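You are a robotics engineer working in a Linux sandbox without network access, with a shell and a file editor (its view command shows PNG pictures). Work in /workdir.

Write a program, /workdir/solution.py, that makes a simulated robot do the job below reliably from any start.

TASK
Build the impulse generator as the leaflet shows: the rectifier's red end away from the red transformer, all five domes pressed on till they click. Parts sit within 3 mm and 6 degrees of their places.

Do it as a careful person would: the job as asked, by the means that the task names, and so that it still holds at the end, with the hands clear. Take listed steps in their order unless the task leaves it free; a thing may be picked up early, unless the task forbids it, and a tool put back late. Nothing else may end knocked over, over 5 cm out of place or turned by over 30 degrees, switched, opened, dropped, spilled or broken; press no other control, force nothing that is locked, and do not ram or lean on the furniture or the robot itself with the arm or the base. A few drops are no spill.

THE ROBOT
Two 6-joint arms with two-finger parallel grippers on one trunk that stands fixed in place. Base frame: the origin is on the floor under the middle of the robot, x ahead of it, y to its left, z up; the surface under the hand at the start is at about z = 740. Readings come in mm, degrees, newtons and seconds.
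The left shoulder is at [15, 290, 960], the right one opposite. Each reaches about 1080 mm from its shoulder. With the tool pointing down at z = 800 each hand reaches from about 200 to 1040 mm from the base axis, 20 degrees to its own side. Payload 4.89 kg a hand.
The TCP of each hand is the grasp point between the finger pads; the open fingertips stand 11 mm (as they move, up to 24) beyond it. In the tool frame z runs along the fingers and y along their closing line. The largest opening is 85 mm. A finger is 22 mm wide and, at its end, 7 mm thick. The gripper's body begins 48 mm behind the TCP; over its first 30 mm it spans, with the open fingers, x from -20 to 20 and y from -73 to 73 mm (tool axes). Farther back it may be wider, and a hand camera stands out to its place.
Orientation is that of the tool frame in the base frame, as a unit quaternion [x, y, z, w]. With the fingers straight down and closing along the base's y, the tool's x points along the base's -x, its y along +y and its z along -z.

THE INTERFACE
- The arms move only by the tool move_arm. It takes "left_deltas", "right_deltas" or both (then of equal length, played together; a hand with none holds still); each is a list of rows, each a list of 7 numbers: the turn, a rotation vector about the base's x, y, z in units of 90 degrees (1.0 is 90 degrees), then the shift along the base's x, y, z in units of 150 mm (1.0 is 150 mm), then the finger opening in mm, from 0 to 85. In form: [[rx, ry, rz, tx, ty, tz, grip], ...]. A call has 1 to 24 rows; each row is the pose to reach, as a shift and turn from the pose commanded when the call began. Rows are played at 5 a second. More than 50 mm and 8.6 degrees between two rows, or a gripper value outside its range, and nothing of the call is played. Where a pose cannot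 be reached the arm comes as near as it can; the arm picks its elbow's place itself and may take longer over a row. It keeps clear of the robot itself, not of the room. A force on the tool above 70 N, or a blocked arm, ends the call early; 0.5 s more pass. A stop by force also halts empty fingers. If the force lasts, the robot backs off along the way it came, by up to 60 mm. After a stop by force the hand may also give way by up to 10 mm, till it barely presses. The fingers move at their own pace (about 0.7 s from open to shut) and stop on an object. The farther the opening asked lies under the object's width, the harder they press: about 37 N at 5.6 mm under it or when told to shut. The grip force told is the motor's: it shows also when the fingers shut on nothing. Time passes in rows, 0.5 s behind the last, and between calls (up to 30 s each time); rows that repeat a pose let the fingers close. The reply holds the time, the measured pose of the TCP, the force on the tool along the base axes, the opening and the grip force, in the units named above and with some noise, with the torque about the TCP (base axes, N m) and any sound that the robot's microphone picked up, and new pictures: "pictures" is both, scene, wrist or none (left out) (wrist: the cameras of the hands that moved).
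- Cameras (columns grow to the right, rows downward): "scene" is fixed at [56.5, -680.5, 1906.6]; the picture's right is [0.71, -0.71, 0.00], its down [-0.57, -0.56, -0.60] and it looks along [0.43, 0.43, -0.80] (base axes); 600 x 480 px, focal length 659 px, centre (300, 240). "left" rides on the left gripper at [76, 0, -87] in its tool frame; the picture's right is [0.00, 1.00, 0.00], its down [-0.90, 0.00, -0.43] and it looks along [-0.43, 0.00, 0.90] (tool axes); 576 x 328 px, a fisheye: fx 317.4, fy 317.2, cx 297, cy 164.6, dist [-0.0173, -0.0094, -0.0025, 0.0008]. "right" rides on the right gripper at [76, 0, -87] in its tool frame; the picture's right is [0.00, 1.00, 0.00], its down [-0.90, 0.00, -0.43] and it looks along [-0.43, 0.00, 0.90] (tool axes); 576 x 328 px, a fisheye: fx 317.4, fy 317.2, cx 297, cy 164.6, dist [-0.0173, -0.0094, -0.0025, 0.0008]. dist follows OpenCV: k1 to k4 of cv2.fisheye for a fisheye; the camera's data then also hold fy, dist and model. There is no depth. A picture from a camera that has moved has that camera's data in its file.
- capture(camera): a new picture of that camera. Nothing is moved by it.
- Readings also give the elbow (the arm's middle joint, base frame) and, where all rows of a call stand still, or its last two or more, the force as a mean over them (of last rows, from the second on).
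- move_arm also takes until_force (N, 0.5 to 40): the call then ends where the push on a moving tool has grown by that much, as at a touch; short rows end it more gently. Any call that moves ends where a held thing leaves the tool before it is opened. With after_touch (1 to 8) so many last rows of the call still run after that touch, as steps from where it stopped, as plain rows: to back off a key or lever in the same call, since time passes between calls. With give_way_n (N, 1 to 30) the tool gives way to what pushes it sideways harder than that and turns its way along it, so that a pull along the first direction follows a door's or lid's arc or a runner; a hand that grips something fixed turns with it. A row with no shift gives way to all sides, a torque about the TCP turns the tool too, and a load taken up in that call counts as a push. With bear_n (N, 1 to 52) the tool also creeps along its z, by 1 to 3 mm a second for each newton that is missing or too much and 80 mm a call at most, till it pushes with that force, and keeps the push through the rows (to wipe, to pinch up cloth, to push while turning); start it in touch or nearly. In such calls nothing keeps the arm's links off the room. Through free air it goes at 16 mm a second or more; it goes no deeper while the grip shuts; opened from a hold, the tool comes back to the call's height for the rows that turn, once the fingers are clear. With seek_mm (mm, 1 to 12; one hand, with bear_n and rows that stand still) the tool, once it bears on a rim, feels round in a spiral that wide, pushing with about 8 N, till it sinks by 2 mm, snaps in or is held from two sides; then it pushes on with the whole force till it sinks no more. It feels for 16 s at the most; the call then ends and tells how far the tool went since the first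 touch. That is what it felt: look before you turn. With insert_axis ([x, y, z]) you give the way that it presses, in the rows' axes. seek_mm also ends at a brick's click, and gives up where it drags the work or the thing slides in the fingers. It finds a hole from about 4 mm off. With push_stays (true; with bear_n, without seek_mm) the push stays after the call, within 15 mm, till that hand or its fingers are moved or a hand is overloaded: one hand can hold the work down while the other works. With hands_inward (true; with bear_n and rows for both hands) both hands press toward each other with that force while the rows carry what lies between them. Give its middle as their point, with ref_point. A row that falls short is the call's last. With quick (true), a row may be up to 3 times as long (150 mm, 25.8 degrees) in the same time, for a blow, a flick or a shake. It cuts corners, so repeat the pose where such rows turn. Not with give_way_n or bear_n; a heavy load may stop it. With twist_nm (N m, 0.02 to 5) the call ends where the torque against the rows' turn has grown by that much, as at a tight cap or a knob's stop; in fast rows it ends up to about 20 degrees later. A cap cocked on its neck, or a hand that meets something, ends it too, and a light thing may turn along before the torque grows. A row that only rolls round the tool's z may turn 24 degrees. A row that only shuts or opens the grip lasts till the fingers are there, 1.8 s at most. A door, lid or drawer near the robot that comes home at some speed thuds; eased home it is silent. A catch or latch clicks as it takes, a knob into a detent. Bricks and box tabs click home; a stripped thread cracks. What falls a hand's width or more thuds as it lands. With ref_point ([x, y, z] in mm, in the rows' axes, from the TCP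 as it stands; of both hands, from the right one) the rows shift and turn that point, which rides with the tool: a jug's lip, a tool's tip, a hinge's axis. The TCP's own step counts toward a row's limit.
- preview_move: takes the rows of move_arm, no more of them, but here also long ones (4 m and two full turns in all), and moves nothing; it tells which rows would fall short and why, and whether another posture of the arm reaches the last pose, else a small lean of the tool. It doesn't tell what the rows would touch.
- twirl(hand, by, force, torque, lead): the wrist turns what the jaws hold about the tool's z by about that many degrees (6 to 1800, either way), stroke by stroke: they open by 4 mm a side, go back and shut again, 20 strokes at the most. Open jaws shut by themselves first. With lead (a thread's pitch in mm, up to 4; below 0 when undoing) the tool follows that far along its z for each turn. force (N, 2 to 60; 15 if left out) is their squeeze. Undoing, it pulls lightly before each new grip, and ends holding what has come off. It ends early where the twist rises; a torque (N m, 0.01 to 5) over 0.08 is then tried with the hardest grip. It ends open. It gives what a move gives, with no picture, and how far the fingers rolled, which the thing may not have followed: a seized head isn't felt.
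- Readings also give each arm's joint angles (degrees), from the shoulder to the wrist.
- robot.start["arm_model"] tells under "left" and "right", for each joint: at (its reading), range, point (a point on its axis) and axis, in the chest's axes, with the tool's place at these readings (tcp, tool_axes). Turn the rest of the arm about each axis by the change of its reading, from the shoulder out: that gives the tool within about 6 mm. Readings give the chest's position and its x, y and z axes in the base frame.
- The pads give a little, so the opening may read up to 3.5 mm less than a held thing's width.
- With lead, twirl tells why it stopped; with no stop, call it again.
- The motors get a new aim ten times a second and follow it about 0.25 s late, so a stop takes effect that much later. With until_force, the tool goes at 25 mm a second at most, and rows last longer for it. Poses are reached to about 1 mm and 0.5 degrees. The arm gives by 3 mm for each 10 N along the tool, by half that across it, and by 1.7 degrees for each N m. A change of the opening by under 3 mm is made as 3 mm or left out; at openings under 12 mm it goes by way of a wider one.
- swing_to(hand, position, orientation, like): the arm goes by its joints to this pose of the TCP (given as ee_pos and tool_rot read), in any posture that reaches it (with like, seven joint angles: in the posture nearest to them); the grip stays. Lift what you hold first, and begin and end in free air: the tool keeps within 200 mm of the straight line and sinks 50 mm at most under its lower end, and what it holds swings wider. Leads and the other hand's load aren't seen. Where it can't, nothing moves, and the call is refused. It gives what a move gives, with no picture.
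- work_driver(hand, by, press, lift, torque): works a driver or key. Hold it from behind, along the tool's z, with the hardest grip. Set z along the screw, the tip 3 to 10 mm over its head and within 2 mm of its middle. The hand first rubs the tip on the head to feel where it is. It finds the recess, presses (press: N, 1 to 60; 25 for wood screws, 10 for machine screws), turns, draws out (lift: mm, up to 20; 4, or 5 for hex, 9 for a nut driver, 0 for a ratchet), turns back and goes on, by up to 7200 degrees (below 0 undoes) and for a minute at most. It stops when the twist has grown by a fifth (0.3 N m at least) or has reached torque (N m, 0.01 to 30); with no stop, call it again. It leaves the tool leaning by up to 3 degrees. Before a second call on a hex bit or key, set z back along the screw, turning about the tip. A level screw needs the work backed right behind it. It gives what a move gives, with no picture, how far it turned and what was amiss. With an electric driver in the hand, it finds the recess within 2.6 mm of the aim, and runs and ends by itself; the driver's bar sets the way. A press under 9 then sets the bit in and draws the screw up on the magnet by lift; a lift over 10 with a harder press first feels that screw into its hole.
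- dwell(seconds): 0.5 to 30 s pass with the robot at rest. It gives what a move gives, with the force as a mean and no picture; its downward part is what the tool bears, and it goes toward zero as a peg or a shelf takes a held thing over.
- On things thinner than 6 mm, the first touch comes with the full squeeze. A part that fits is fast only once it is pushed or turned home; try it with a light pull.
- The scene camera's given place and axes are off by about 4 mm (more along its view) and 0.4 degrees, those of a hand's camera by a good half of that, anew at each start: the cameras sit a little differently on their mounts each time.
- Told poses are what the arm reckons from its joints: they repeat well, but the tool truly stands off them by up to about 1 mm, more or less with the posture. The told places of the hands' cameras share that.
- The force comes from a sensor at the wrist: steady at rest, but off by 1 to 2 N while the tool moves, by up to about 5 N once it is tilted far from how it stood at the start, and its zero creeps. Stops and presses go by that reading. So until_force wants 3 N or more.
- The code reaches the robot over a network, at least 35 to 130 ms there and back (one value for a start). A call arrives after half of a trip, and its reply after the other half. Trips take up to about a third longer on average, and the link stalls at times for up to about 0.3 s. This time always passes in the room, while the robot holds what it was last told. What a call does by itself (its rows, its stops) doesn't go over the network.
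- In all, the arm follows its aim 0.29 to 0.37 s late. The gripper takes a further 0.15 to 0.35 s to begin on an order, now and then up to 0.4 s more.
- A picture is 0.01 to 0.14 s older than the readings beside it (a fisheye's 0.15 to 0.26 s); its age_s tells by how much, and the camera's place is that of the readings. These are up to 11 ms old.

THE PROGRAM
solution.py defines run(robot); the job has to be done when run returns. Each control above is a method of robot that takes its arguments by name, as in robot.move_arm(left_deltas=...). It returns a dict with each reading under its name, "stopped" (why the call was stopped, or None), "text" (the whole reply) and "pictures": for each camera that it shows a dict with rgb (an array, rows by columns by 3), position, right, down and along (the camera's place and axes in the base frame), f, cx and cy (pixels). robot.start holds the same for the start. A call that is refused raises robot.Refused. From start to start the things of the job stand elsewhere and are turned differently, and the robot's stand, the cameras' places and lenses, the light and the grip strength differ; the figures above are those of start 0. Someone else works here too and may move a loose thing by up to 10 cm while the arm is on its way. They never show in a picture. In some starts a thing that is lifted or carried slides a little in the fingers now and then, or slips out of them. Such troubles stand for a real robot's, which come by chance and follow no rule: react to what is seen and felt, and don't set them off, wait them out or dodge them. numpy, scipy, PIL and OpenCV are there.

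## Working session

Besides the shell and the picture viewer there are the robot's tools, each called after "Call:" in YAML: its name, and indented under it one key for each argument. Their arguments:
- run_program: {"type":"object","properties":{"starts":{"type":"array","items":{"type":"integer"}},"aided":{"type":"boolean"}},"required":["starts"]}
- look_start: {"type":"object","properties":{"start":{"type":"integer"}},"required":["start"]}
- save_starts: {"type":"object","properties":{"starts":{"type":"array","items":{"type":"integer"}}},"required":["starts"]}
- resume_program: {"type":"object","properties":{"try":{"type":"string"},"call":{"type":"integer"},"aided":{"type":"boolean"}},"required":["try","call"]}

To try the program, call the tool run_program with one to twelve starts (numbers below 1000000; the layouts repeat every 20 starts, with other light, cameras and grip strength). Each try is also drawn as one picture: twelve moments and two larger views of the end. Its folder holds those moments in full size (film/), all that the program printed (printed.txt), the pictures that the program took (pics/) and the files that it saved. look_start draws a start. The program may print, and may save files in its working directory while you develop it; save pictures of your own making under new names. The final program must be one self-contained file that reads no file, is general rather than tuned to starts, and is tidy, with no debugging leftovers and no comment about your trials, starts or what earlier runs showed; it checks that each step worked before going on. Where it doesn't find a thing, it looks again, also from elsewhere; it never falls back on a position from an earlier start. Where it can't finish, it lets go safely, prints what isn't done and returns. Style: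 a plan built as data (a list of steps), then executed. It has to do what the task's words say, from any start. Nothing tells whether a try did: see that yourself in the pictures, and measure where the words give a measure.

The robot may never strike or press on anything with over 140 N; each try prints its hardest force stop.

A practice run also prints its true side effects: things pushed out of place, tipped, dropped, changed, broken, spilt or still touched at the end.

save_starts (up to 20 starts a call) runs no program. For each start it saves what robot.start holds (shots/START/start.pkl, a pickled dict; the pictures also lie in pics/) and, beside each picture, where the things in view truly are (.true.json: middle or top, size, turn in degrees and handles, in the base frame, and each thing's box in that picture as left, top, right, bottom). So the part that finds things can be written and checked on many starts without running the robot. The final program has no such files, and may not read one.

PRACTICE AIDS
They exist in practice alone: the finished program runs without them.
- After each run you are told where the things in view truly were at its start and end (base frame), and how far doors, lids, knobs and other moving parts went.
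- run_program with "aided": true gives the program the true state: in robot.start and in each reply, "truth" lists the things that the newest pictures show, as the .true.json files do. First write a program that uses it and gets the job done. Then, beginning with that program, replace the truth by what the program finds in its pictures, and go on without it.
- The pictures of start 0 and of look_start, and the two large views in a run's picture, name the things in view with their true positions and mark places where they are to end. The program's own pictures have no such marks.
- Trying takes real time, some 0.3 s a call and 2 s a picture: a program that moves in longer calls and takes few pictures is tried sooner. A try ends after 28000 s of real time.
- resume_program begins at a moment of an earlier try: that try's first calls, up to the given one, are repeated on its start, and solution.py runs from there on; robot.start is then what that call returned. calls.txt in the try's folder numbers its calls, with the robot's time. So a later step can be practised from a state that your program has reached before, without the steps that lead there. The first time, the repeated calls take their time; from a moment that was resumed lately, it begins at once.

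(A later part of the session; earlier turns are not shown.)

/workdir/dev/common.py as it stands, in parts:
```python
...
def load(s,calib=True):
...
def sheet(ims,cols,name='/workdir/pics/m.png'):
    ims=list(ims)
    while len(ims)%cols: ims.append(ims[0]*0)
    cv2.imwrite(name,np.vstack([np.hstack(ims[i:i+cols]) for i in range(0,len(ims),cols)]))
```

```bash
cd /workdir && ls -la . src dev runs | head -120
```

```text
.:
total 80
drwxr-xr-x  8 agent agent  4096 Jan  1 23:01 .
drwxr-xr-x 22 root  root   4096 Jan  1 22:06 ..
-rw-r--r--  1 agent agent 20695 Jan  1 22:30 all_true.txt
drwxr-xr-x  2 agent agent  4096 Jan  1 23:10 dev
drwxr-xr-x  2 agent agent  4096 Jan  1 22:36 pics
drwxr-xr-x 26 agent agent  4096 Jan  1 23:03 runs
drwxr-xr-x 22 agent agent  4096 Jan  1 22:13 shots
-rw-r--r--  1 agent agent 12660 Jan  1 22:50 solution.py
drwxr-xr-x  2 agent agent  4096 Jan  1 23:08 src
drwxr-xr-x  3 agent agent  4096 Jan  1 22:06 start0
-rw-r--r--  1 agent agent    99 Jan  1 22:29 tools_m.py

dev:
total 112
drwxr-xr-x 2 agent agent  4096 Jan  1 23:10 .
drwxr-xr-x 8 agent agent  4096 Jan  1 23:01 ..
-rw-r--r-- 1 agent agent   963 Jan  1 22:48 c1.py
-rw-r--r-- 1 agent agent  6699 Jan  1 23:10 calib.pkl
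-rw-r--r-- 1 agent agent  1708 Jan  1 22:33 cam.py
-rw-r--r-- 1 agent agent  1928 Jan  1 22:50 collect.py
-rw-r--r-- 1 agent agent  1801 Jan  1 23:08 common.py
-rw-r--r-- 1 agent agent   408 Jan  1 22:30 e1.py
-rw-r--r-- 1 agent agent  1406 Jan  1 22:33 e2.py
-rw-r--r-- 1 agent agent  2722 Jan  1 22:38 e3.py
-rw-r--r-- 1 agent agent   947 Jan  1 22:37 m1.py
-rw-r--r-- 1 agent agent  3179 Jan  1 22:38 m2.py
-rw-r--r-- 1 agent agent  3166 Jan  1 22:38 m3.py
-rw-r--r-- 1 agent agent   176 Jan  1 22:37 m4.npy
-rw-r--r-- 1 agent agent  2569 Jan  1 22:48 m4.py
-rw-r--r-- 1 agent agent  2893 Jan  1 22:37 meas.py
-rw-r--r-- 1 agent agent   585 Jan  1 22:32 mont.py
-rw-r--r-- 1 agent agent 31915 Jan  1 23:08 sol.py
-rw-r--r-- 1 agent agent   679 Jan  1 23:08 t_plate.py
-rw-r--r-- 1 agent agent  2294 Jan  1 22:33 xlib.py

runs:
total 104
drwxr-xr-x 26 agent agent 4096 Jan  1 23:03 .
drwxr-xr-x  8 agent agent 4096 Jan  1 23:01 ..
drwxr-xr-x  3 agent agent 4096 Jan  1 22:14 002_start1
drwxr-xr-x  4 agent agent 4096 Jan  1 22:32 003_start4
drwxr-xr-x  4 agent agent 4096 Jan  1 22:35 004_start4
drwxr-xr-x  4 agent agent 4096 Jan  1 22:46 005_start4
drwxr-xr-x  4 agent agent 4096 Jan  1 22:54 006_start0
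drwxr-xr-x  4 agent agent 4096 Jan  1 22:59 007_start1
drwxr-xr-x  4 agent agent 4096 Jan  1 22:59 007_start10
drwxr-xr-x  4 agent agent 4096 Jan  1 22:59 007_start11
drwxr-xr-x  4 agent agent 4096 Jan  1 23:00 007_start2
drwxr-xr-x  4 agent agent 4096 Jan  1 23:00 007_start3
drwxr-xr-x  4 agent agent 4096 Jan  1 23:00 007_start5
drwxr-xr-x  4 agent agent 4096 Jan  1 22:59 007_start6
drwxr-xr-x  4 agent agent 4096 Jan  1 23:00 007_start7
drwxr-xr-x  4 agent agent 4096 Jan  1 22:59 007_start8
drwxr-xr-x  4 agent agent 4096 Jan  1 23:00 007_start9
drwxr-xr-x  4 agent agent 4096 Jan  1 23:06 008_start12
drwxr-xr-x  4 agent agent 4096 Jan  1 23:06 008_start13
drwxr-xr-x  4 agent agent 4096 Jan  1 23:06 008_start14
drwxr-xr-x  4 agent agent 4096 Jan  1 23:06 008_start15
drwxr-xr-x  4 agent agent 4096 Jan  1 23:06 008_start16
drwxr-xr-x  4 agent agent 4096 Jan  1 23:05 008_start17
drwxr-xr-x  4 agent agent 4096 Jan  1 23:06 008_start18
drwxr-xr-x  4 agent agent 4096 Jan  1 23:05 008_start19
drwxr-xr-x  4 agent agent 4096 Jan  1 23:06 008_start4

src:
total 52
drwxr-xr-x 2 agent agent  4096 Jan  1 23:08 .
drwxr-xr-x 8 agent agent  4096 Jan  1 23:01 ..
-rw-r--r-- 1 agent agent  3217 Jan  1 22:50 00_base.py
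-rw-r--r-- 1 agent agent  4878 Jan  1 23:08 10_picture.py
-rw-r--r-- 1 agent agent 10589 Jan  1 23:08 20_shapes.py
-rw-r--r-- 1 agent agent  4914 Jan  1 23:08 30_fit.py
-rw-r--r-- 1 agent agent  3858 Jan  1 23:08 40_find.py
-rw-r--r-- 1 agent agent  4459 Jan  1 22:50 50_hand.py
```

```bash
cd /workdir && cat src/00_base.py src/10_picture.py src/20_shapes.py
```

```text
"""Build the impulse generator: columns, cups, sticks and domes, in the leaflet's order.

Lengths are in mm, angles in degrees, forces in N. A pose is a 4 x 4 matrix.
"""
import itertools
import math
from dataclasses import dataclass
from functools import cached_property

import cv2
import numpy as np
from scipy.spatial.transform import Rotation

# ------------------------------------------------------------------ geometry

X, Y, Z = np.eye(3)


def shift(vector):
    pose = np.eye(4)
    pose[:3, 3] = vector
    return pose


def turn(vector):
    """The pose turned by this rotation vector."""
    pose = np.eye(4)
    pose[:3, :3] = cv2.Rodrigues(np.radians(np.asarray(vector, float)))[0]
    return pose


def rotation_vector(pose):
    return Rotation.from_matrix(pose[:3, :3]).as_rotvec(degrees=True)


def nudge(six):
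    """The pose for three shifts and three turns."""
    return shift(six[:3]) @ turn(six[3:6])


def inverse(pose):
    return np.linalg.inv(pose)


def apply(pose, points):
    return np.asarray(points) @ pose[:3, :3].T + pose[:3, 3]


def place_of(pose):
    return pose[:3, 3]


def heading(vector):
    return math.degrees(math.atan2(vector[1], vector[0]))


def length(vectors):
    return np.linalg.norm(vectors, axis=-1)


def unit(vectors):
    return vectors / (length(vectors)[..., None] + 1e-12)


def wrap(angle, period=360):
    return (angle + period / 2) % period - period / 2


def swing(start, end):
    """The rotation vector of the least turn from one unit vector to another."""
    axis = np.cross(start, end)
    return unit(axis) * math.degrees(math.atan2(length(axis), start @ end))


def tool_pose(place, yaw=0.0, lean=0.0, roll=0.0):
    """Fingers down, turned by yaw; lean swings them away from the camera, roll sideways."""
    return shift(place) @ turn(Z * yaw) @ turn(Y * (180 - lean)) @ turn(X * roll)


def yaw_and_swing(tool):
    """Splits a tool's orientation into a yaw and a swing away from straight down."""
    off = swing(-Z, tool[:3, 2])
    return heading(-(turn(-off) @ tool)[:3, 0]), off


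def between(start, end, share):
    """A tool pose on the way between two; the yaw never goes round the back."""
    (yaw0, off0), (yaw1, off1) = yaw_and_swing(start), yaw_and_swing(end)
    place = place_of(start) + share * (place_of(end) - place_of(start))
    off = off0 + share * (off1 - off0)
    return shift(place) @ turn(off) @ tool_pose((0, 0, 0), yaw0 + share * (yaw1 - yaw0))


def fingertip(opening):
    """How far the fingertips stand beyond the TCP."""
    return float(np.interp(opening, (18, 30, 42, 60, 85), (24, 23.3, 22.1, 18.8, 10.6)))


def finger_boxes(opening):
    """The fingers and their links as boxes (low corner, high corner) in the tool frame."""
    half, tip = opening / 2, fingertip(opening)
    one_side = [((-11, half, tip - 32), (11, half + 7.5, tip)),
                ((-14, half, tip - 44), (14, half + 18, tip - 32)),
                ((-20, half, tip - 62), (20, half + 32, tip - 44)),
                ((-20, 0, -95), (20, max(62, half + 32), tip - 62))]
    boxes = np.array(one_side, float)
    mirrored = boxes.copy()
    mirrored[:, :, 1] = -boxes[:, ::-1, 1]
    return np.concatenate([boxes, mirrored])


# ------------------------------------------------------------------ pictures

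TABLE_TINT = np.exp([-0.40, 0.0, -0.18])    # the table's red, green and blue in white light
PAINTS = {                                  # ranges of hue, saturation and value
    'table': ((125, 175), (0.2, 0.5), (12, 300)),
    'grey': ((0, 360), (-1, 0.17), (45, 300)),
    'black': ((0, 360), (-1, 0.25), (-9, 90)),
    'yellow': ((36, 64), (0.5, 2), (45, 300)),
    'brass': ((30, 62), (0.25, 2), (45, 300)),
    'blue': ((195, 240), (0.4, 2), (25, 300)),
    'red': ((-20, 10), (0.5, 2), (35, 300)),
    'brown': ((-25, 25), (0.2, 0.75), (15, 170)),
    'orange': ((10, 31), (0.55, 2), (60, 300)),
    'green': ((115, 150), (0.48, 2), (35, 300)),
    'wood': ((24, 42), (0.35, 0.75), (35, 300)),
}


class Camera:
    """What is learnt about a hand's camera: its mount's error and its colour cast."""

    def __init__(self):
        self.mount = np.zeros(6)
        self.gains = np.ones(3, np.float32)

    def balance(self, pictures):
        pixels = np.concatenate([p.smooth[::3, ::3].reshape(-1, 3) for p in pictures]) + 4
        tint = pixels / pixels[:, 1:2]
        table = ((tint[:, 0] > 0.55) & (tint[:, 0] < 0.83) & (tint[:, 2] > 0.68)
                 & (tint[:, 2] < 0.95) & (pixels[:, 1] > 40) & (pixels[:, 1] < 170))
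        if table.any():
            self.gains = (TABLE_TINT / np.median(tint[table], axis=0)).astype(np.float32)


class Picture:
    """A fisheye picture from a hand, with the tool's pose and opening at that time."""

    def __init__(self, data, camera, tool, opening):
        self.data, self.camera, self.tool, self.opening = data, camera, tool, opening
        self.paints = {}
        self.smooth = cv2.GaussianBlur(data['rgb'].astype(np.float32), (0, 0), 0.7)
        left, _, right = np.linalg.svd(np.array([data['right'], data['down'], data['along']]).T)
        self.told = shift(data['position'])
        self.told[:3, :3] = left @ right

    @property
    def pose(self):
        return self.told @ nudge(self.camera.mount)

    def project(self, points):
        data = self.data
        x, y, z = np.moveaxis(apply(inverse(self.pose), points), -1, 0)
        radius = np.hypot(x, y) + 1e-9
        angle = np.arctan2(radius, z)
        scale = angle * np.polyval([*data['dist'][::-1], 1], angle * angle) / radius
        return np.stack([data['cx'] + data['f'] * scale * x,
                         data['cy'] + data['fy'] * scale * y], -1)

    def shows(self, points, pixels=None):
        """Which points lie inside the picture and not behind the fingers."""
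        pixels = self.project(points) if pixels is None else pixels
        inside = ((pixels > 4) & (pixels < np.array(self.smooth.shape[1::-1]) - 5)).all(-1)
        to_tool = inverse(self.tool)
        eye = apply(to_tool, place_of(self.pose))
        rays = apply(to_tool, points[inside]) - eye + 1e-9
        free = np.ones(len(rays), bool)
        for low, high in finger_boxes(self.opening):
            first, second = (low - 0.7 - eye) / rays, (high + 0.7 - eye) / rays
            enter, leave = np.minimum(first, second).max(1), np.maximum(first, second).min(1)
            free &= (enter > leave) | (enter > 1)
        inside[inside] = free
        return inside

    def colours(self, pixels):
        return sample(self.smooth, pixels) * self.camera.gains

    @cached_property
    def grain(self):
        """At each pixel, the edge's direction (its angle doubled), whatever its contrast."""
        dx, dy = (cv2.Sobel(self.smooth, -1, k, 1 - k, scale=1 / 8) for k in (1, 0))
        xx, xy, yy = (dx * dx).sum(2), (dx * dy).sum(2), (dy * dy).sum(2)
        return np.dstack([xx - yy, 2 * xy]) / (xx + yy + 6.0 ** 2)[..., None]

    def paint(self, name):
        """For each pixel, how well it fits this paint (0 to 1)."""
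        if name not in self.paints:
            hue, saturation, value = cv2.split(self.hsv)
            (hue_from, hue_to), (pale, deep), (dark, bright) = PAINTS[name]
            middle, half = (hue_from + hue_to) / 2, (hue_to - hue_from) / 2
            inside = [(half - np.abs(wrap(hue - middle))) / 6 if half < 180 else 1 + 0 * hue,
                      (saturation - pale) / 0.07, (deep - saturation) / 0.07,
                      (value - dark) / 16, (bright - value) / 16]
            self.paints[name] = np.clip(np.min(inside, axis=0) + 0.5, 0, 1)
        return self.paints[name]

    @cached_property
    def hsv(self):
        return cv2.cvtColor(self.smooth * self.camera.gains + 4, cv2.COLOR_RGB2HSV)


def sample(image, pixels):
    """The image's values at these places, between its pixels too."""
    grid = pixels.reshape(-1, pixels.shape[-2], 2).astype(np.float32)
    values = cv2.remap(image, grid, None, cv2.INTER_LINEAR, borderMode=cv2.BORDER_REPLICATE)
    return values.reshape(pixels.shape[:-1] + image.shape[2:])


# ------------------------------------------------------------------ the kit

def ring(radius, height, spacing=1.6):
    """Points on a circle about the z axis, each with its direction, as rows of six."""
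    count = 4 * math.ceil(math.pi * radius / spacing / 2)
    angles = (np.arange(count) + 0.5) * 2 * math.pi / count
    cos, sin = np.cos(angles), np.sin(angles)
    return np.column_stack([radius * cos, radius * sin, height + 0 * cos, -sin, cos, 0 * cos])


def line(start, end, spacing=1.6, margin=0.0):
    start, end = np.array(start, float), np.array(end, float)
    way, span = unit(end - start), length(end - start) - 2 * margin
    count = math.ceil(span / spacing)
    steps = margin + (np.arange(count) + 0.5) * span / count
    return np.column_stack([start + steps[:, None] * way, np.tile(way, (count, 1))])


def moved(curve, pose):
    return np.column_stack([apply(pose, curve[:, :3]), curve[:, 3:] @ pose[:3, :3].T])


def fourfold(*curves):
    return np.vstack([moved(curve, turn(Z * 90 * k)) for curve in curves for k in range(4)])


def stud(half, foot, top, spacing=0.6):
    return fourfold(line((half, -half, top), (half, half, top), spacing, 0.7),
                    line((half, -half, foot), (half, half, foot), spacing, 0.7),
                    line((half, half, foot), (half, half, top), spacing, 0.7))


class Shape:
    """A turned part. Its outline runs from the foot's middle to the top's as (r, z, paint)."""

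    def __init__(self, outline, creases, square=None, slots=None):
        self.outline = np.array([point[:2] for point in outline], float)
        self.paints = [point[2] for point in outline[1:]]
        self.square, self.slots = square, slots
        self.radius = self.outline[:, 0].max()
        self.foot, self.top = self.outline[:, 1].min(), self.outline[:, 1].max()
        curves = [ring(*crease) for crease in creases]
        if square:
            curves.append(stud(*square))
            self.top = square[2]
        if slots:
            half, floor, rim, inner = slots
            near, far = (math.sqrt(r * r - half * half) for r in (inner, self.radius))
            curves = [curve[~self.in_slot(curve[:, :3], 0.5)] for curve in curves]
            for side in (-half, half):
                curves.append(fourfold(line((near, side, rim), (far, side, rim), 0.4, 0.5),
                                       line((near, side, floor), (near, side, rim), 1.2, 1),
                                       line((far, side, floor), (far, side, rim), 1.2, 1)))
        self.creases = np.vstack(curves)
        self.section = np.zeros((int(4 * (self.top - self.foot)) + 9, int(4 * self.radius) + 9),
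                                np.uint8)
        cv2.fillPoly(self.section, [np.rint(4 * (self.outline - (0, self.foot - 1))).astype(int)], 1)
        self.section = cv2.erode(self.section, np.ones((5, 5), np.uint8))
        self.rims = []
        for start, end, paint in zip(self.outline, self.outline[1:], self.paints):
            piece = line((*start, 0), (*end, 0))
            self.rims += [(r, z, dz, -dr, paint) for r, z, _, dr, dz, _ in piece]

    def in_slot(self, points, margin=0.0):
        half, floor, _, inner = self.slots
        across = np.abs(points[..., :2])
        return ((across.min(-1) < half + margin) & (across.max(-1) > inner / 2)
                & (points[..., 2] > floor - margin))

    def contains(self, points):
        rows = np.clip(np.rint(4 * (points[..., 2] - self.foot + 1)), 0, len(self.section) - 1)
        columns = np.minimum(np.rint(4 * length(points[..., :2])), self.section.shape[1] - 1)
        solid = self.section[rows.astype(int), columns.astype(int)] > 0
        if self.slots:
            solid &= ~self.in_slot(points, 0.4)
        if self.square:
            half, foot, top = self.square
            solid |= ((np.abs(points[..., :2]).max(-1) < half - 0.3)
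                      & (points[..., 2] > foot - 1) & (points[..., 2] < top - 0.3))
        return solid

    def unhidden(self, points, eye):
        steps = np.geomspace(1, 90, 36)[:, None, None]
        return ~self.contains(points + steps * unit(eye - points)).any(0)

    def edges(self, eye):
        """The creases and the contour as seen from the eye, all in the part's own frame."""
        r, z, out, up = np.array([rim[:4] for rim in self.rims if rim[2] > 0.1]).T
        cos = (r - up * (eye[2] - z) / out) / (length(eye[:2]) + 1e-6)
        r, z, out, up, cos = (v[np.abs(cos) < 1] for v in (r, z, out, up, cos))
        curves = [self.creases]
        for sign in (-1, 1):
            angle = math.atan2(eye[1], eye[0]) + sign * np.arccos(cos)
            points = np.column_stack([r * np.cos(angle), r * np.sin(angle), z])
            normals = np.column_stack([out * np.cos(angle), out * np.sin(angle), up])
            contour = np.column_stack([points, unit(np.cross(normals, eye - points))])
            curves.append(contour[~self.in_slot(points)] if self.slots else contour)
        curves = np.vstack(curves)
        return curves[self.unhidden(curves[:, :3], eye)]

    @cached_property
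    def skin(self):
        """Points on the surface, their normals and their paints."""
        points, normals, paints = [], [], []
        for r, z, out, up, paint in self.rims[::2]:
            around = ring(max(r, 0.1), z, 3.5)[:, :3]
            if self.slots:
                around = around[~self.in_slot(around)]
            points.append(around)
            normals.append(out * unit(around * (1, 1, 0)) + up * Z)
            paints += [paint] * len(around)
        return np.vstack(points), np.vstack(normals), np.array(paints)

    def patches(self, eye):
        """The surface points that face the eye, and their paints."""
        points, normals, paints = self.skin
        facing = (normals * unit(eye - points)).sum(1) > 0.35
        facing[facing] = self.unhidden(points[facing], eye)
        return points[facing], paints[facing]


def arc(radius, middle, half_height, angles, paint):
    return [(radius * math.cos(math.radians(a)), middle + half_height * math.sin(math.radians(a)),
             paint) for a in angles]


def column_shape(paint, radius):
    outline = [(0, 0, ''), (20, 0, 'metal'), (20, 18, 'metal'), (radius, 18, 'metal'),
               (radius, 76, paint), (17, 76, 'metal'), (17, 84, 'metal'), (0, 84, 'grey')]
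    return Shape(outline, [(20, 0), (20, 18), (17, 76), (17, 84)], square=(4.8, 84, 94))


def stick_shape(*bands):
    """A stick along z; the bands give the paint up to each height of its barrel."""
    ball = arc(4.5, 41.5, 4.5, range(-55, 91, 18), 'metal')
    tail = [(r, -z, paint) for r, z, paint in ball[::-1]]
    barrel = [(9, z, paint) for z, paint in bands]
    outline = tail + [(2.6, -28, 'metal'), (9, -28, 'metal')] + barrel + [(2.6, 28, 'metal')] + ball
    return Shape(outline, [(9, -28)] + [(9, z) for z, _ in bands])


class DomeShape(Shape):
    """A smooth cap on a short cylinder: its contour is that of an ellipsoid."""

    def __init__(self, radius=21, skirt=9, top=24):
        self.axes = np.array([radius, radius, top - skirt], float)
        self.middle = skirt * Z
        super().__init__([(0, 0, ''), (radius, 0, 'grey'), (radius, skirt, 'metal')]
                         + arc(radius, skirt, top - skirt, (15, 30), 'metal')
                         + arc(radius, skirt, top - skirt, (45, 60, 75, 90), 'grey'), [(radius, 0)])

    def edges(self, eye):
        toward = (eye - self.middle) / self.axes
        near = 1 / length(toward)
        contour = moved(ring(math.sqrt(1 - near * near), near, 0.06), turn(swing(Z, unit(toward))))
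        contour = contour * np.tile(self.axes, 2) + np.r_[self.middle, 0, 0, 0]
        contour[:, 3:] = unit(contour[:, 3:])
        rest = super().edges(eye)
        return np.vstack([contour[contour[:, 2] > self.middle[2]],
                          rest[rest[:, 2] < self.middle[2]]])


SHAPES = {
    'support insulator': column_shape('brown', 18),
    'blue capacitor': column_shape('blue', 18),
    'tail resistor': column_shape('grey', 13),
    'yellow capacitor': column_shape('yellow', 18),
    'connecting cup': Shape([(0, 0, ''), (21, 0, 'grey'), (21, 26, 'metal'), (18, 26, 'grey'),
                             (18, 13, 'metal'), (3, 13, 'grey'), (3, 32.5, 'brass'),
                             (1.8, 34, 'brass'), (0, 34, 'brass')],
                            [(21, 26), (18, 26)], slots=(4.6, 13, 26, 18)),
    'rectifier stick': stick_shape((-21, 'metal'), (10, 'black'), (28, 'red')),
    'green resistor': stick_shape((-21, 'metal'), (21, 'green'), (28, 'metal')),
    'spark gap tube': stick_shape((-21, 'metal'), (21, 'glass'), (28, 'metal')),
    'orange resistor': stick_shape((-21, 'metal'), (21, 'orange'), (28, 'metal')),
    'corona dome': DomeShape(),
}

# The plate's frame lies in the middle of its top face.
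PLATE_HALF, PLATE_THICK = np.array([95.0, 150.0]), 14.0
POSTS = {'red': (50, 105), 'brown': (50, 0), 'blue': (50, -105),
         'white': (-55, -105), 'yellow': (-55, 0)}
TRACKS = [('red', 'brown'), ('brown', 'blue'), ('blue', 'white'), ('white', 'yellow')]


def post(colour, height=0.0):
    return np.array([*POSTS[colour], height], float)


class PlateShape:
    """The base plate's rim, coloured rings and copper tracks."""

    def __init__(self):
        corners = [(*(PLATE_HALF * signs), 0) for signs in ((1, 1), (-1, 1), (-1, -1), (1, -1))]
        self.rim = np.vstack([line(corners[k - 1], corners[k], 6, 4) for k in range(4)])
        marks = [moved(ring(33, 0.3, 2.5), shift(post(colour))) for colour in list(POSTS)[1:]]
        for first, second in TRACKS:
            side = 4.5 * np.cross(Z, unit(post(second) - post(first)))
            marks += [line(post(first, 0.2) + sign * side, post(second, 0.2) + sign * side, 2.5, 36)
                      for sign in (-1, 1)]
        self.marks = np.vstack(marks)
        self.towers = {'red': (32, 90)}     # what stands on a post: its radius and height

    def edges(self, eye):
        outward = np.cross(self.rim[:, 3:], Z)
        curves = np.vstack([self.marks, self.rim[((eye - self.rim[:, :3]) * outward).sum(1) < 0]])
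        rays = eye - curves[:, :3]
        free = np.ones(len(curves), bool)
        for colour, (radius, height) in self.towers.items():
            offset = (post(colour) - curves[:, :3])[:, :2]
            share = (offset * rays[:, :2]).sum(1) / (length(rays[:, :2]) ** 2 + 1e-6)
            share = np.clip(share, 0, height / eye[2])
            free &= length(offset - share[:, None] * rays[:, :2]) > radius + 2
        return curves[free]
```

```bash
cd /workdir && cat src/30_fit.py src/40_find.py src/50_hand.py dev/common.py dev/t_plate.py dev/collect.py
```

```text
# ------------------------------------------------------------------ fitting a shape to pictures

def edges_in(picture, shape, pose):
    """The shape's edges that the picture can show, in the shape's frame."""
    curves = shape.edges(apply(inverse(pose), place_of(picture.pose)))
    return curves[picture.shows(apply(pose, curves[:, :3]))]


def outline_in(picture, curves, pose):
    """The curves' pixels and their normals in the picture."""
    pixels = picture.project(apply(pose, curves[:, :3]))
    along = unit(picture.project(apply(pose, curves[:, :3] + 0.1 * curves[:, 3:])) - pixels)
    return pixels, along[:, ::-1] * (-1, 1)


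def edge_scores(shape, pose, pictures, offsets=np.zeros((1, 3))):
    """For each shift of the pose, how well the pictures' edges run along the shape's (-1 to 1)."""
    total, count = np.zeros(len(offsets)), 0
    for picture in pictures:
        curves = edges_in(picture, shape, pose)
        if len(curves):
            x, y = outline_in(picture, curves, pose)[1].T
            pixels = picture.project(apply(pose, curves[:, :3]) + offsets[:, None])
            grain = sample(picture.grain, pixels)
            total += grain[..., 0] @ (x * x - y * y) + grain[..., 1] @ (2 * x * y)
            count += len(curves)
    return total / max(count, 1)


def grid(reach, step, axes=(X, Y)):
    steps = np.arange(-reach, reach + step / 2, step)
    return np.array(list(itertools.product(steps, repeat=len(axes)))) @ np.array(axes)


def best_pose(shape, poses, pictures, offsets):
    """The best of these poses, each tried with all the shifts, and its score."""
    scores = np.array([edge_scores(shape, pose, pictures, offsets) for pose in poses])
    which, offset = np.unravel_index(scores.argmax(), scores.shape)
    return shift(offsets[offset]) @ poses[which], scores.max()


def find_edges(picture, pixels, normals, reach):
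    """Seeks an edge across each point; gives where it lies and how much to trust it."""
    steps = np.arange(-reach - 1, reach + 1.01, 0.25)
    colours = picture.colours(pixels[:, None] + steps[:, None] * normals[:, None])
    slope, steps = length(colours[:, 4:] - colours[:, :-4]), steps[2:-2]
    before, here, after = slope[:, :-2], slope[:, 1:-1], slope[:, 2:]
    merit = (here >= before) * (here > after) * here * np.exp(-0.5 * (steps[1:-1] / reach) ** 2)
    rows, peak = np.arange(len(pixels)), merit.argmax(1)
    before, here, after = before[rows, peak], here[rows, peak], after[rows, peak]
    offset = steps[1:-1][peak] + 0.125 * (before - after) / np.minimum(before - 2 * here + after, -1e-6)
    trust = (merit[rows, peak] > 0) * here ** 2 / (here ** 2 + 10.0 ** 2)
    return pixels + np.clip(offset, -reach - 1, reach + 1)[:, None] * normals, trust


def refine(shape, pose, pictures, give, frame=None, reaches=(3, 2, 1.5, 1.5), cameras=()):
    """Draws the shape's edges onto those of the pictures.

    give holds how far the pose may be off: three shifts and three turns in the frame's axes
    (the shape's own by default). The mounts of the given cameras are corrected along with it.
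    """
    frame = pose if frame is None else frame
    give = np.r_[give, np.tile((2, 2, 2, 0.3, 0.3, 0.3), len(cameras))]
    values = np.concatenate([np.zeros(6), *(camera.mount for camera in cameras)])
    free, rest = np.flatnonzero(give), inverse(frame) @ pose

    def posed(trial):
        for camera, mount in zip(cameras, trial[6:].reshape(-1, 6)):
            camera.mount = mount
        return frame @ nudge(trial) @ rest

    def misses(trial, matches):
        now = posed(trial)
        return np.concatenate([((picture.project(apply(now, points)) - found) * normals).sum(1)
                               for picture, points, found, normals, _ in matches])

    for reach in reaches:
        now, matches = posed(values), []
        for picture in pictures:
            curves = edges_in(picture, shape, now)
            if len(curves):
                pixels, normals = outline_in(picture, curves, now)
                found, trust = find_edges(picture, pixels, normals, reach)
                matches.append((picture, curves[:, :3], found, normals, trust))
        if not matches:
            break
        trust = np.concatenate([match[4] for match in matches])
        miss = misses(values, matches)
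        slopes = np.column_stack([misses(values + 0.01 * np.eye(len(values))[k], matches) - miss
                                  for k in free]) / 0.01
        step, stiffness = np.zeros(len(free)), give[free] ** -2.0
        for width in np.geomspace(reach, max(reach / 4, 0.45), 6):
            weights = trust / (1 + ((miss + slopes @ step) / width) ** 2)
            step = -np.linalg.solve(slopes.T @ (weights[:, None] * slopes) + np.diag(stiffness),
                                    slopes.T @ (weights * miss) + stiffness * values[free])
        values[free] += step
    return posed(values)


# ------------------------------------------------------------------ finding things

CELL = 3.0
AREA = np.array([[240.0, -700.0], [1110.0, 630.0]])     # where things may stand
TABLE_GUESS = 740.0


class Overview:
    """Several pictures laid onto level planes and averaged, paint by paint."""

    def __init__(self, pictures, table):
        self.pictures, self.table, self.layers, self.maps = pictures, table, {}, {}
        steps = [np.arange(low, high, CELL) for low, high in AREA.T]
        self.places = np.stack(np.meshgrid(*steps, indexing='ij'), -1)

    def layer(self, height):
        """For each picture: the cells that it shows at this height, their pixels and weights."""
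        if height not in self.layers:
            points = np.dstack([self.places, np.full(self.places.shape[:2], self.table + height)])
            self.layers[height] = []
            for picture in self.pictures:
                rays = place_of(picture.pose) - points
                steep = rays[..., 2] / length(rays)
                cells = steep > 0.68
                pixels = picture.project(points[cells])
                shown = picture.shows(points[cells], pixels)
                cells[cells] = shown
                grid_pixels = np.zeros(self.places.shape, np.float32)
                grid_pixels[cells] = pixels[shown]
                self.layers[height].append((grid_pixels, (cells * steep ** 2).astype(np.float32)))
        return self.layers[height]

    def map(self, paint, height):
        if (paint, height) not in self.maps:
            layer = self.layer(height)
            total = sum(sample(picture.paint(paint), pixels) * weight
                        for picture, (pixels, weight) in zip(self.pictures, layer))
            self.maps[paint, height] = total / (sum(weight for _, weight in layer) + 1e-3)
        return self.maps[paint, height]

    def mean(self, paint, height, spots, yaw=0.0):
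        """For each cell, the paint's share at these spots around it."""
        cells = np.rint(apply(turn(Z * yaw), spots)[:, :2] / CELL).astype(int)
        reach = np.abs(cells).max()
        kernel = np.zeros((2 * reach + 1,) * 2, np.float32)
        np.add.at(kernel, tuple((cells + reach).T), 1 / len(cells))
        return cv2.filter2D(self.map(paint, height), -1, kernel, borderType=cv2.BORDER_CONSTANT)

    def peaks(self, scorer, yaws, count, apart=30.0):
        """The best places and yaws by the scorer, as poses on the table with their scores."""
        scores = np.array([scorer(yaw) for yaw in yaws])
        best, found = scores.max(0), []
        for _ in range(count):
            cell = np.unravel_index(best.argmax(), best.shape)
            yaw = yaws[scores[(slice(None), *cell)].argmax()]
            found.append((shift((*self.places[cell], self.table)) @ turn(Z * yaw), best[cell]))
            best[length(self.places - self.places[cell]) < apart] = -np.inf
        return found


def patch(half_x, half_y, middle=(0, 0), step=CELL):
    spots = itertools.product(np.arange(-half_x, half_x + 0.1, step),
                              np.arange(-half_y, half_y + 0.1, step), [0])
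    return np.array(list(spots)) + (*middle, 0)


def circle(radius, middle=(0, 0)):
    return ring(radius, 0, CELL)[:, :3] + (*middle, 0)


def disc(radius, middle=(0, 0)):
    spots = patch(radius, radius)
    return spots[length(spots) <= radius] + (*middle, 0)


def spot_plate(view):
    def scorer(yaw):
        rings = sum(view.mean(colour, 14, circle(28.5, POSTS[colour]), yaw)
                    for colour in ('yellow', 'blue', 'brown'))
        return (rings + view.mean('grey', 14, patch(90, 144, step=9), yaw)
                + view.mean('red', 14, disc(27, POSTS['red']), yaw)) / 5

    pose, score = view.peaks(scorer, np.arange(-180, 180, 4), 1)[0]
    return shift(Z * PLATE_THICK) @ pose if score > 0.4 else None


# ------------------------------------------------------------------ the hands

class Hand:
    """One arm, moved by absolute poses of its tool."""

    def __init__(self, robot, side):
        self.robot, self.side, self.camera = robot, side, Camera()
        self.sign = 1 if side == 'left' else -1
        self.reply, self.heard, self.grip = robot.start, '', 85.0
        self.aim = self.tool
        model = robot.start['arm_model'][side]
        chest = np.eye(4)
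        chest[:3, :3] = np.transpose(robot.start['chest axes'])
        chest[:3, 3] = robot.start['chest position']
        points, axes = apply(chest, model['point']), np.array(model['axis']) @ chest[:3, :3].T
        self.shoulder = points[0]
        self.stretch = sum(length(np.cross(points[b] - points[a], axes[1]))
                           for a, b in ((1, 3), (3, 4)))
        self.sidestep = (points[5] - points[0]) @ axes[1]
        self.wrist_link = abs((points[6] - points[5]) @ axes[5])
        tcp = apply(chest, model['tcp'])
        self.tool_link = abs((tcp - points[5]) @ axes[6])

    def reading(self, name):
        return np.array(self.reply[f'{self.side}_{name}'], float)

    @property
    def tool(self):
        pose = shift(self.reading('ee_pos'))
        pose[:3, :3] = Rotation.from_quat(self.reading('tool_rot')).as_matrix()
        return pose

    @property
    def opening(self):
        return float(self.reading('grip_width'))

    def wrist(self, tool):
        """The wrist's two joints nearest the tool, and the way the arm points."""
        outer = place_of(tool) - self.tool_link * tool[:3, 2]
        ahead = outer - self.shoulder
        slant = math.asin(np.clip(self.sidestep / length(ahead[:2]), -1, 1))
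        way = heading(ahead) - math.degrees(slant)
        across = turn(Z * way)[:3, 1]
        return outer, outer - self.wrist_link * unit(np.cross(tool[:3, 2], across)), way

    def reaches(self, tool):
        _, inner, way = self.wrist(tool)
        span = math.sqrt(max(length(inner - self.shoulder) ** 2 - self.sidestep ** 2, 0))
        yaw = yaw_and_swing(tool)[0]
        return 230 < span < self.stretch - 14 and abs(yaw) < 160 and abs(yaw - way) < 160

    def move(self, goal, step=45.0, rest=0, **options):
        """Goes straight to the goal and rests so many rows. False if it was stopped on the way."""
        start = self.aim
        (yaw0, off0), (yaw1, off1) = yaw_and_swing(start), yaw_and_swing(goal)
        rows = max(length(place_of(goal) - place_of(start)) / step,
                   math.hypot(yaw1 - yaw0, length(off1 - off0)) / 8)
        ramp = [0.25, 0.6] if step > 20 and rows > 1.7 else []
        middle = max(math.ceil(rows - 2 * sum(ramp)), 1)
        shares = np.cumsum(ramp + [1] * middle + ramp[::-1] + [0] * rest)
        poses = [between(start, goal, share) for share in shares / shares[-1]]
        calls = np.array_split(np.arange(len(poses)), math.ceil(len(poses) / 24))
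        return all(self.play([poses[i] for i in call],
                             **(options if call is calls[-1] else {**options, 'pictures': 'none'}))
                   for call in calls)

    def play(self, poses, **options):
        start = self.aim
        rows = [[*rotation_vector(pose @ inverse(start)) / 90,
                 *(place_of(pose) - place_of(start)) / 150, self.grip] for pose in poses]
        self.reply = self.robot.move_arm(**{f'{self.side}_deltas': np.array(rows).tolist()},
                                         **options)
        text = self.reply['text']
        self.heard += ''.join(line for line in text.splitlines() if line.startswith('heard'))
        done = not self.reply['stopped'] and 'out of reach' not in text
        if done:
            self.aim = poses[-1]
        elif 'lies on the row' in text:
            way = place_of(poses[-1]) - place_of(start)
            gone = (place_of(self.tool) - place_of(start)) @ way / max(way @ way, 1e-6)
            self.aim = between(start, poses[-1], gone)
        else:
            self.aim = self.tool
        return done

        self.grip = float(opening)
        self.play([self.aim] * 3)

    def look(self, goal=None):
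        """Goes to the goal, comes to rest and takes a picture."""
        self.move(self.aim if goal is None else goal, rest=2)
        data = self.robot.capture(camera=self.side)['pictures'][self.side]
        return Picture(data, self.camera, self.tool, self.opening)

import sys,glob,pickle,os,time,types
import numpy as np, cv2
src=''.join(open(f).read() for f in sorted(glob.glob('/workdir/src/*.py')))
open('/workdir/dev/sol.py','w').write(src)
sys.path.insert(0,'/workdir/dev')
from sol import *
def load(s,calib=True):
    f=[x for x in glob.glob(f'/workdir/runs/00[678]_start{s}/data.pkl')][0]
    d=pickle.load(open(f,'rb')); cams={k:Camera() for k in('left','right')}
    for e in d['log']: e['pic']=Picture(e['data'],cams[e['side']],e['tool'],e['opening'])
    for k,c in cams.items(): c.balance([e['pic'] for e in d['log'] if e['side']==k and e['tag']=='survey'])
    d['cams']=cams; d['survey']=[e['pic'] for e in d['log'] if e['tag']=='survey']
    if calib:
        c=pickle.load(open('/workdir/dev/calib.pkl','rb'))[s]
        d['plate']=c['plate']
        for k in cams: cams[k].mount=c[k]
    return d
def true_pose(t):
    c=np.array(t['centre'],float)
    if t['size'][0]>90:
        return shift(c)@turn(Z*t['yaw'])@turn(Y*90)
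    return shift((c[0],c[1],740))@turn(Z*t['yaw'])
def crop(pic,shape,pose,half=60,sc=3,text='',ctr=None):
    u0=pic.project(apply(pose,[0,0,(shape.top+shape.foot)/2]) if ctr is None else ctr); M=np.array([[sc,0,sc*(half-u0[0])],[0,sc,sc*(half-u0[1])]])
    im=cv2.warpAffine(np.ascontiguousarray(pic.data['rgb'][...,::-1]),M,(int(2*half*sc),)*2,flags=cv2.INTER_CUBIC)
    for u in pic.project(apply(pose,edges_in(pic,shape,pose)[:,:3])):
        q=np.round((u-u0+half)*sc).astype(int)
        if 0<=q.min() and q.max()<len(im): im[q[1],q[0]]=(255,0,255)
    cv2.putText(im,text,(3,12),0,.42,(0,255,255),1); return im
def sheet(ims,cols,name='/workdir/pics/m.png'):
    ims=list(ims)
    while len(ims)%cols: ims.append(ims[0]*0)
    cv2.imwrite(name,np.vstack([np.hstack(ims[i:i+cols]) for i in range(0,len(ims),cols)]))
from common import *
out={}; ims=[]
for s in range(20):
    d=load(s,False); t0=time.process_time(); v=Overview(d['survey'],740); p=spot_plate(v); t1=time.process_time()
    pics=[e['pic'] for e in d['log']]; P=PlateShape()
    p=refine(P,p,d['survey'],(5,5,1,0,0,3),reaches=(6,4,3))
    p=refine(P,p,pics,(5,5,1,0,0,3),reaches=(6,4,3,2,1.5,1.5),cameras=list(d['cams'].values()))
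    out[s]=dict(plate=p,**{k:c.mount for k,c in d['cams'].items()})
    print(s,place_of(p).round(1),round(heading(p[:3,0]),1),edge_scores(P,p,pics).round(2),out[s]['left'].round(2),out[s]['right'].round(2),round(t1-t0,1),round(time.process_time()-t1,1))
pickle.dump(out,open('dev/calib.pkl','wb'))
import pickle, time
def run(robot):
    t0=time.time()
    H={s:Hand(robot,s) for s in('left','right')}; log=[]
    def keep(h,p,tag,**k): log.append(dict(tag=tag,side=h.side,data=p.data,tool=p.tool,opening=p.opening,**k))
    truth=robot.start['truth']; truth=truth['things'] if isinstance(truth,dict) else truth
    home={s:tool_pose((430,h.sign*480,1050)) for s,h in H.items()}
    for s,h in H.items(): h.move(home[s])
    rng=np.random.default_rng(int(robot.start['left_ee_pos'][0]*10))
    for s,h in H.items():
        for x,y in[(430,400),(430,130),(610,130),(750,130),(780,400),(610,400)]:
            g=tool_pose((x,y*h.sign,1050),0,-12); ok=h.reaches(g)
            keep(h,h.look(g),'survey')
            if not ok or 'out of reach' in h.reply['text']: print('reach',s,x,y,ok,h.reply['text'])
        for yaw in(-75,75):
            keep(h,h.look(tool_pose((600,0,1030),yaw,-10)),'calib')
        for t in truth:
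            c=np.array(t['centre'])
            mine='left' if t['size'][2]>30 else 'right'
            if mine!=s: continue
            top=t['foot_top_z'][1]
            for k in range(2 if t['size'][0]>90 else 1):
                for dz,lean in((0,0),(0,8),(0,16)):
                    yaw=rng.uniform(-50,50) if t['size'][0]<90 else wrap(t['yaw']+90*k,180)
                    if c[0]>800 : yaw=rng.uniform(-20,20)
                    g=tool_pose((c[0],c[1],max(top+55,885)),yaw,lean)
                    if h.reaches(shift(Z*50)@g): break
                else: continue
                if c[0]>830 and abs(c[1])<300: continue
                a=h.aim.copy(); a[2,3]=min(max(a[2,3],935),1030); h.move(a); a=g.copy(); a[2,3]=935; h.move(a)
                keep(h,h.look(g),'close',thing=t)
        a=h.aim.copy(); a[2,3]=935; h.move(a); h.move(tool_pose((450,h.sign*200,1030))); h.move(home[s])
    pickle.dump(dict(log=log,truth=truth),open('data.pkl','wb'))
    print('real',time.time()-t0,len(log))
```

View /workdir/start0/pics/000_scene.png

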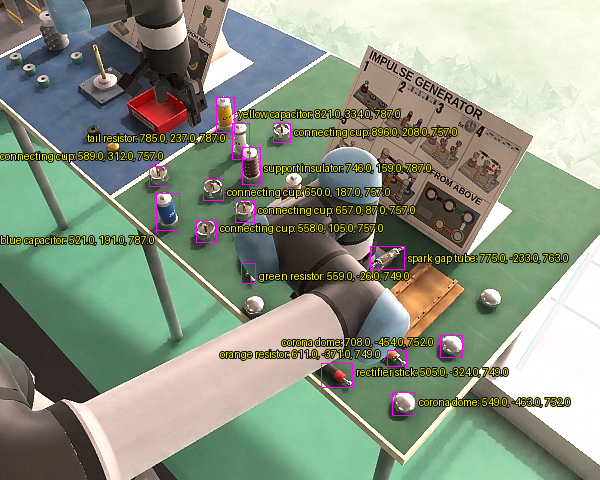

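```bash
cd /workdir && cat > dev/v1.py <<'E'
from common import *
s=int(sys.argv[1]); d=load(s)
sheet([np.ascontiguousarray(p.data['rgb'][...,::-1]) for p in d['survey']],3)
for t in d['truth']: print(t)
E
python dev/v1.py 10 | cut -c1-250
```

```text
{'name': 'support insulator', 'centre': [786.0, 220.0, 787.0], 'size': [40.0, 40.0, 94.0], 'yaw': 97.0, 'tilt': 0, 'foot_top_z': [740.0, 834.0]}
{'name': 'blue capacitor', 'centre': [387.0, 228.0, 787.0], 'size': [40.0, 40.0, 94.0], 'yaw': 102.0, 'tilt': 0, 'foot_top_z': [740.0, 834.0]}
{'name': 'tail resistor', 'centre': [593.0, 360.0, 787.0], 'size': [40.0, 40.0, 94.0], 'yaw': 58.0, 'tilt': 0, 'foot_top_z': [740.0, 834.0]}
{'name': 'yellow capacitor', 'centre': [370.0, 329.0, 787.0], 'size': [40.0, 40.0, 94.0], 'yaw': 66.0, 'tilt': 0, 'foot_top_z': [740.0, 834.0]}
{'name': 'connecting cup', 'centre': [408.0, 125.0, 757.0], 'size': [42.0, 42.0, 34.0], 'yaw': 98.0, 'tilt': 0, 'foot_top_z': [740.0, 774.0]}
{'name': 'connecting cup', 'centre': [613.0, 257.0, 757.0], 'size': [42.0, 42.0, 34.0], 'yaw': -4.0, 'tilt': 0, 'foot_top_z': [740.0, 774.0]}
{'name': 'connecting cup', 'centre': [474.0, 303.0, 757.0], 'size': [42.0, 42.0, 34.0], 'yaw': -174.0, 'tilt': 0, 'foot_top_z': [740.0, 774.0]}
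{'name': 'connecting cup', 'centre': [372.0, 3.0, 757.0], 'size': [42.0, 42.0, 34.0], 'yaw': 118.0, 'tilt': 0, 'foot_top_z': [740.0, 774.0]}
{'name': 'connecting cup', 'centre': [477.0, 233.0, 757.0], 'size': [42.0, 42.0, 34.0], 'yaw': -84.0, 'tilt': 0, 'foot_top_z': [740.0, 774.0]}
{'name': 'rectifier stick', 'centre': [541.0, 64.0, 763.0], 'size': [92.0, 18.0, 18.0], 'yaw': -100.0, 'tilt': 0, 'foot_top_z': [754.0, 772.0]}
{'name': 'green resistor', 'centre': [587.0, -261.0, 757.0], 'size': [92.0, 18.0, 18.0], 'yaw': 151.0, 'tilt': 18, 'foot_top_z': [745.0, 768.0]}
{'name': 'spark gap tube', 'centre': [605.0, -44.0, 763.0], 'size': [92.0, 18.0, 18.0], 'yaw': -154.0, 'tilt': 0, 'foot_top_z': [754.0, 772.0]}
{'name': 'orange resistor', 'centre': [354.0, -255.0, 749.0], 'size': [92.0, 18.0, 18.0], 'yaw': -120.0, 'tilt': 0, 'foot_top_z': [740.0, 758.0]}
{'name': 'corona dome', 'centre': [656.0, -154.0, 752.0], 'size': [42.0, 42.0, 24.0], 'yaw': -177.0, 'tilt': 0, 'foot_top_z': [740.0, 764.0]}
{'name': 'corona dome', 'centre': [428.0, -339.0, 752.0], 'size': [42.0, 42.0, 24.0], 'yaw': 85.0, 'tilt': 0, 'foot_top_z': [740.0, 764.0]}
{'name': 'corona dome', 'centre': [756.0, -354.0, 752.0], 'size': [42.0, 42.0, 24.0], 'yaw': -81.0, 'tilt': 0, 'foot_top_z': [740.0, 764.0]}
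```

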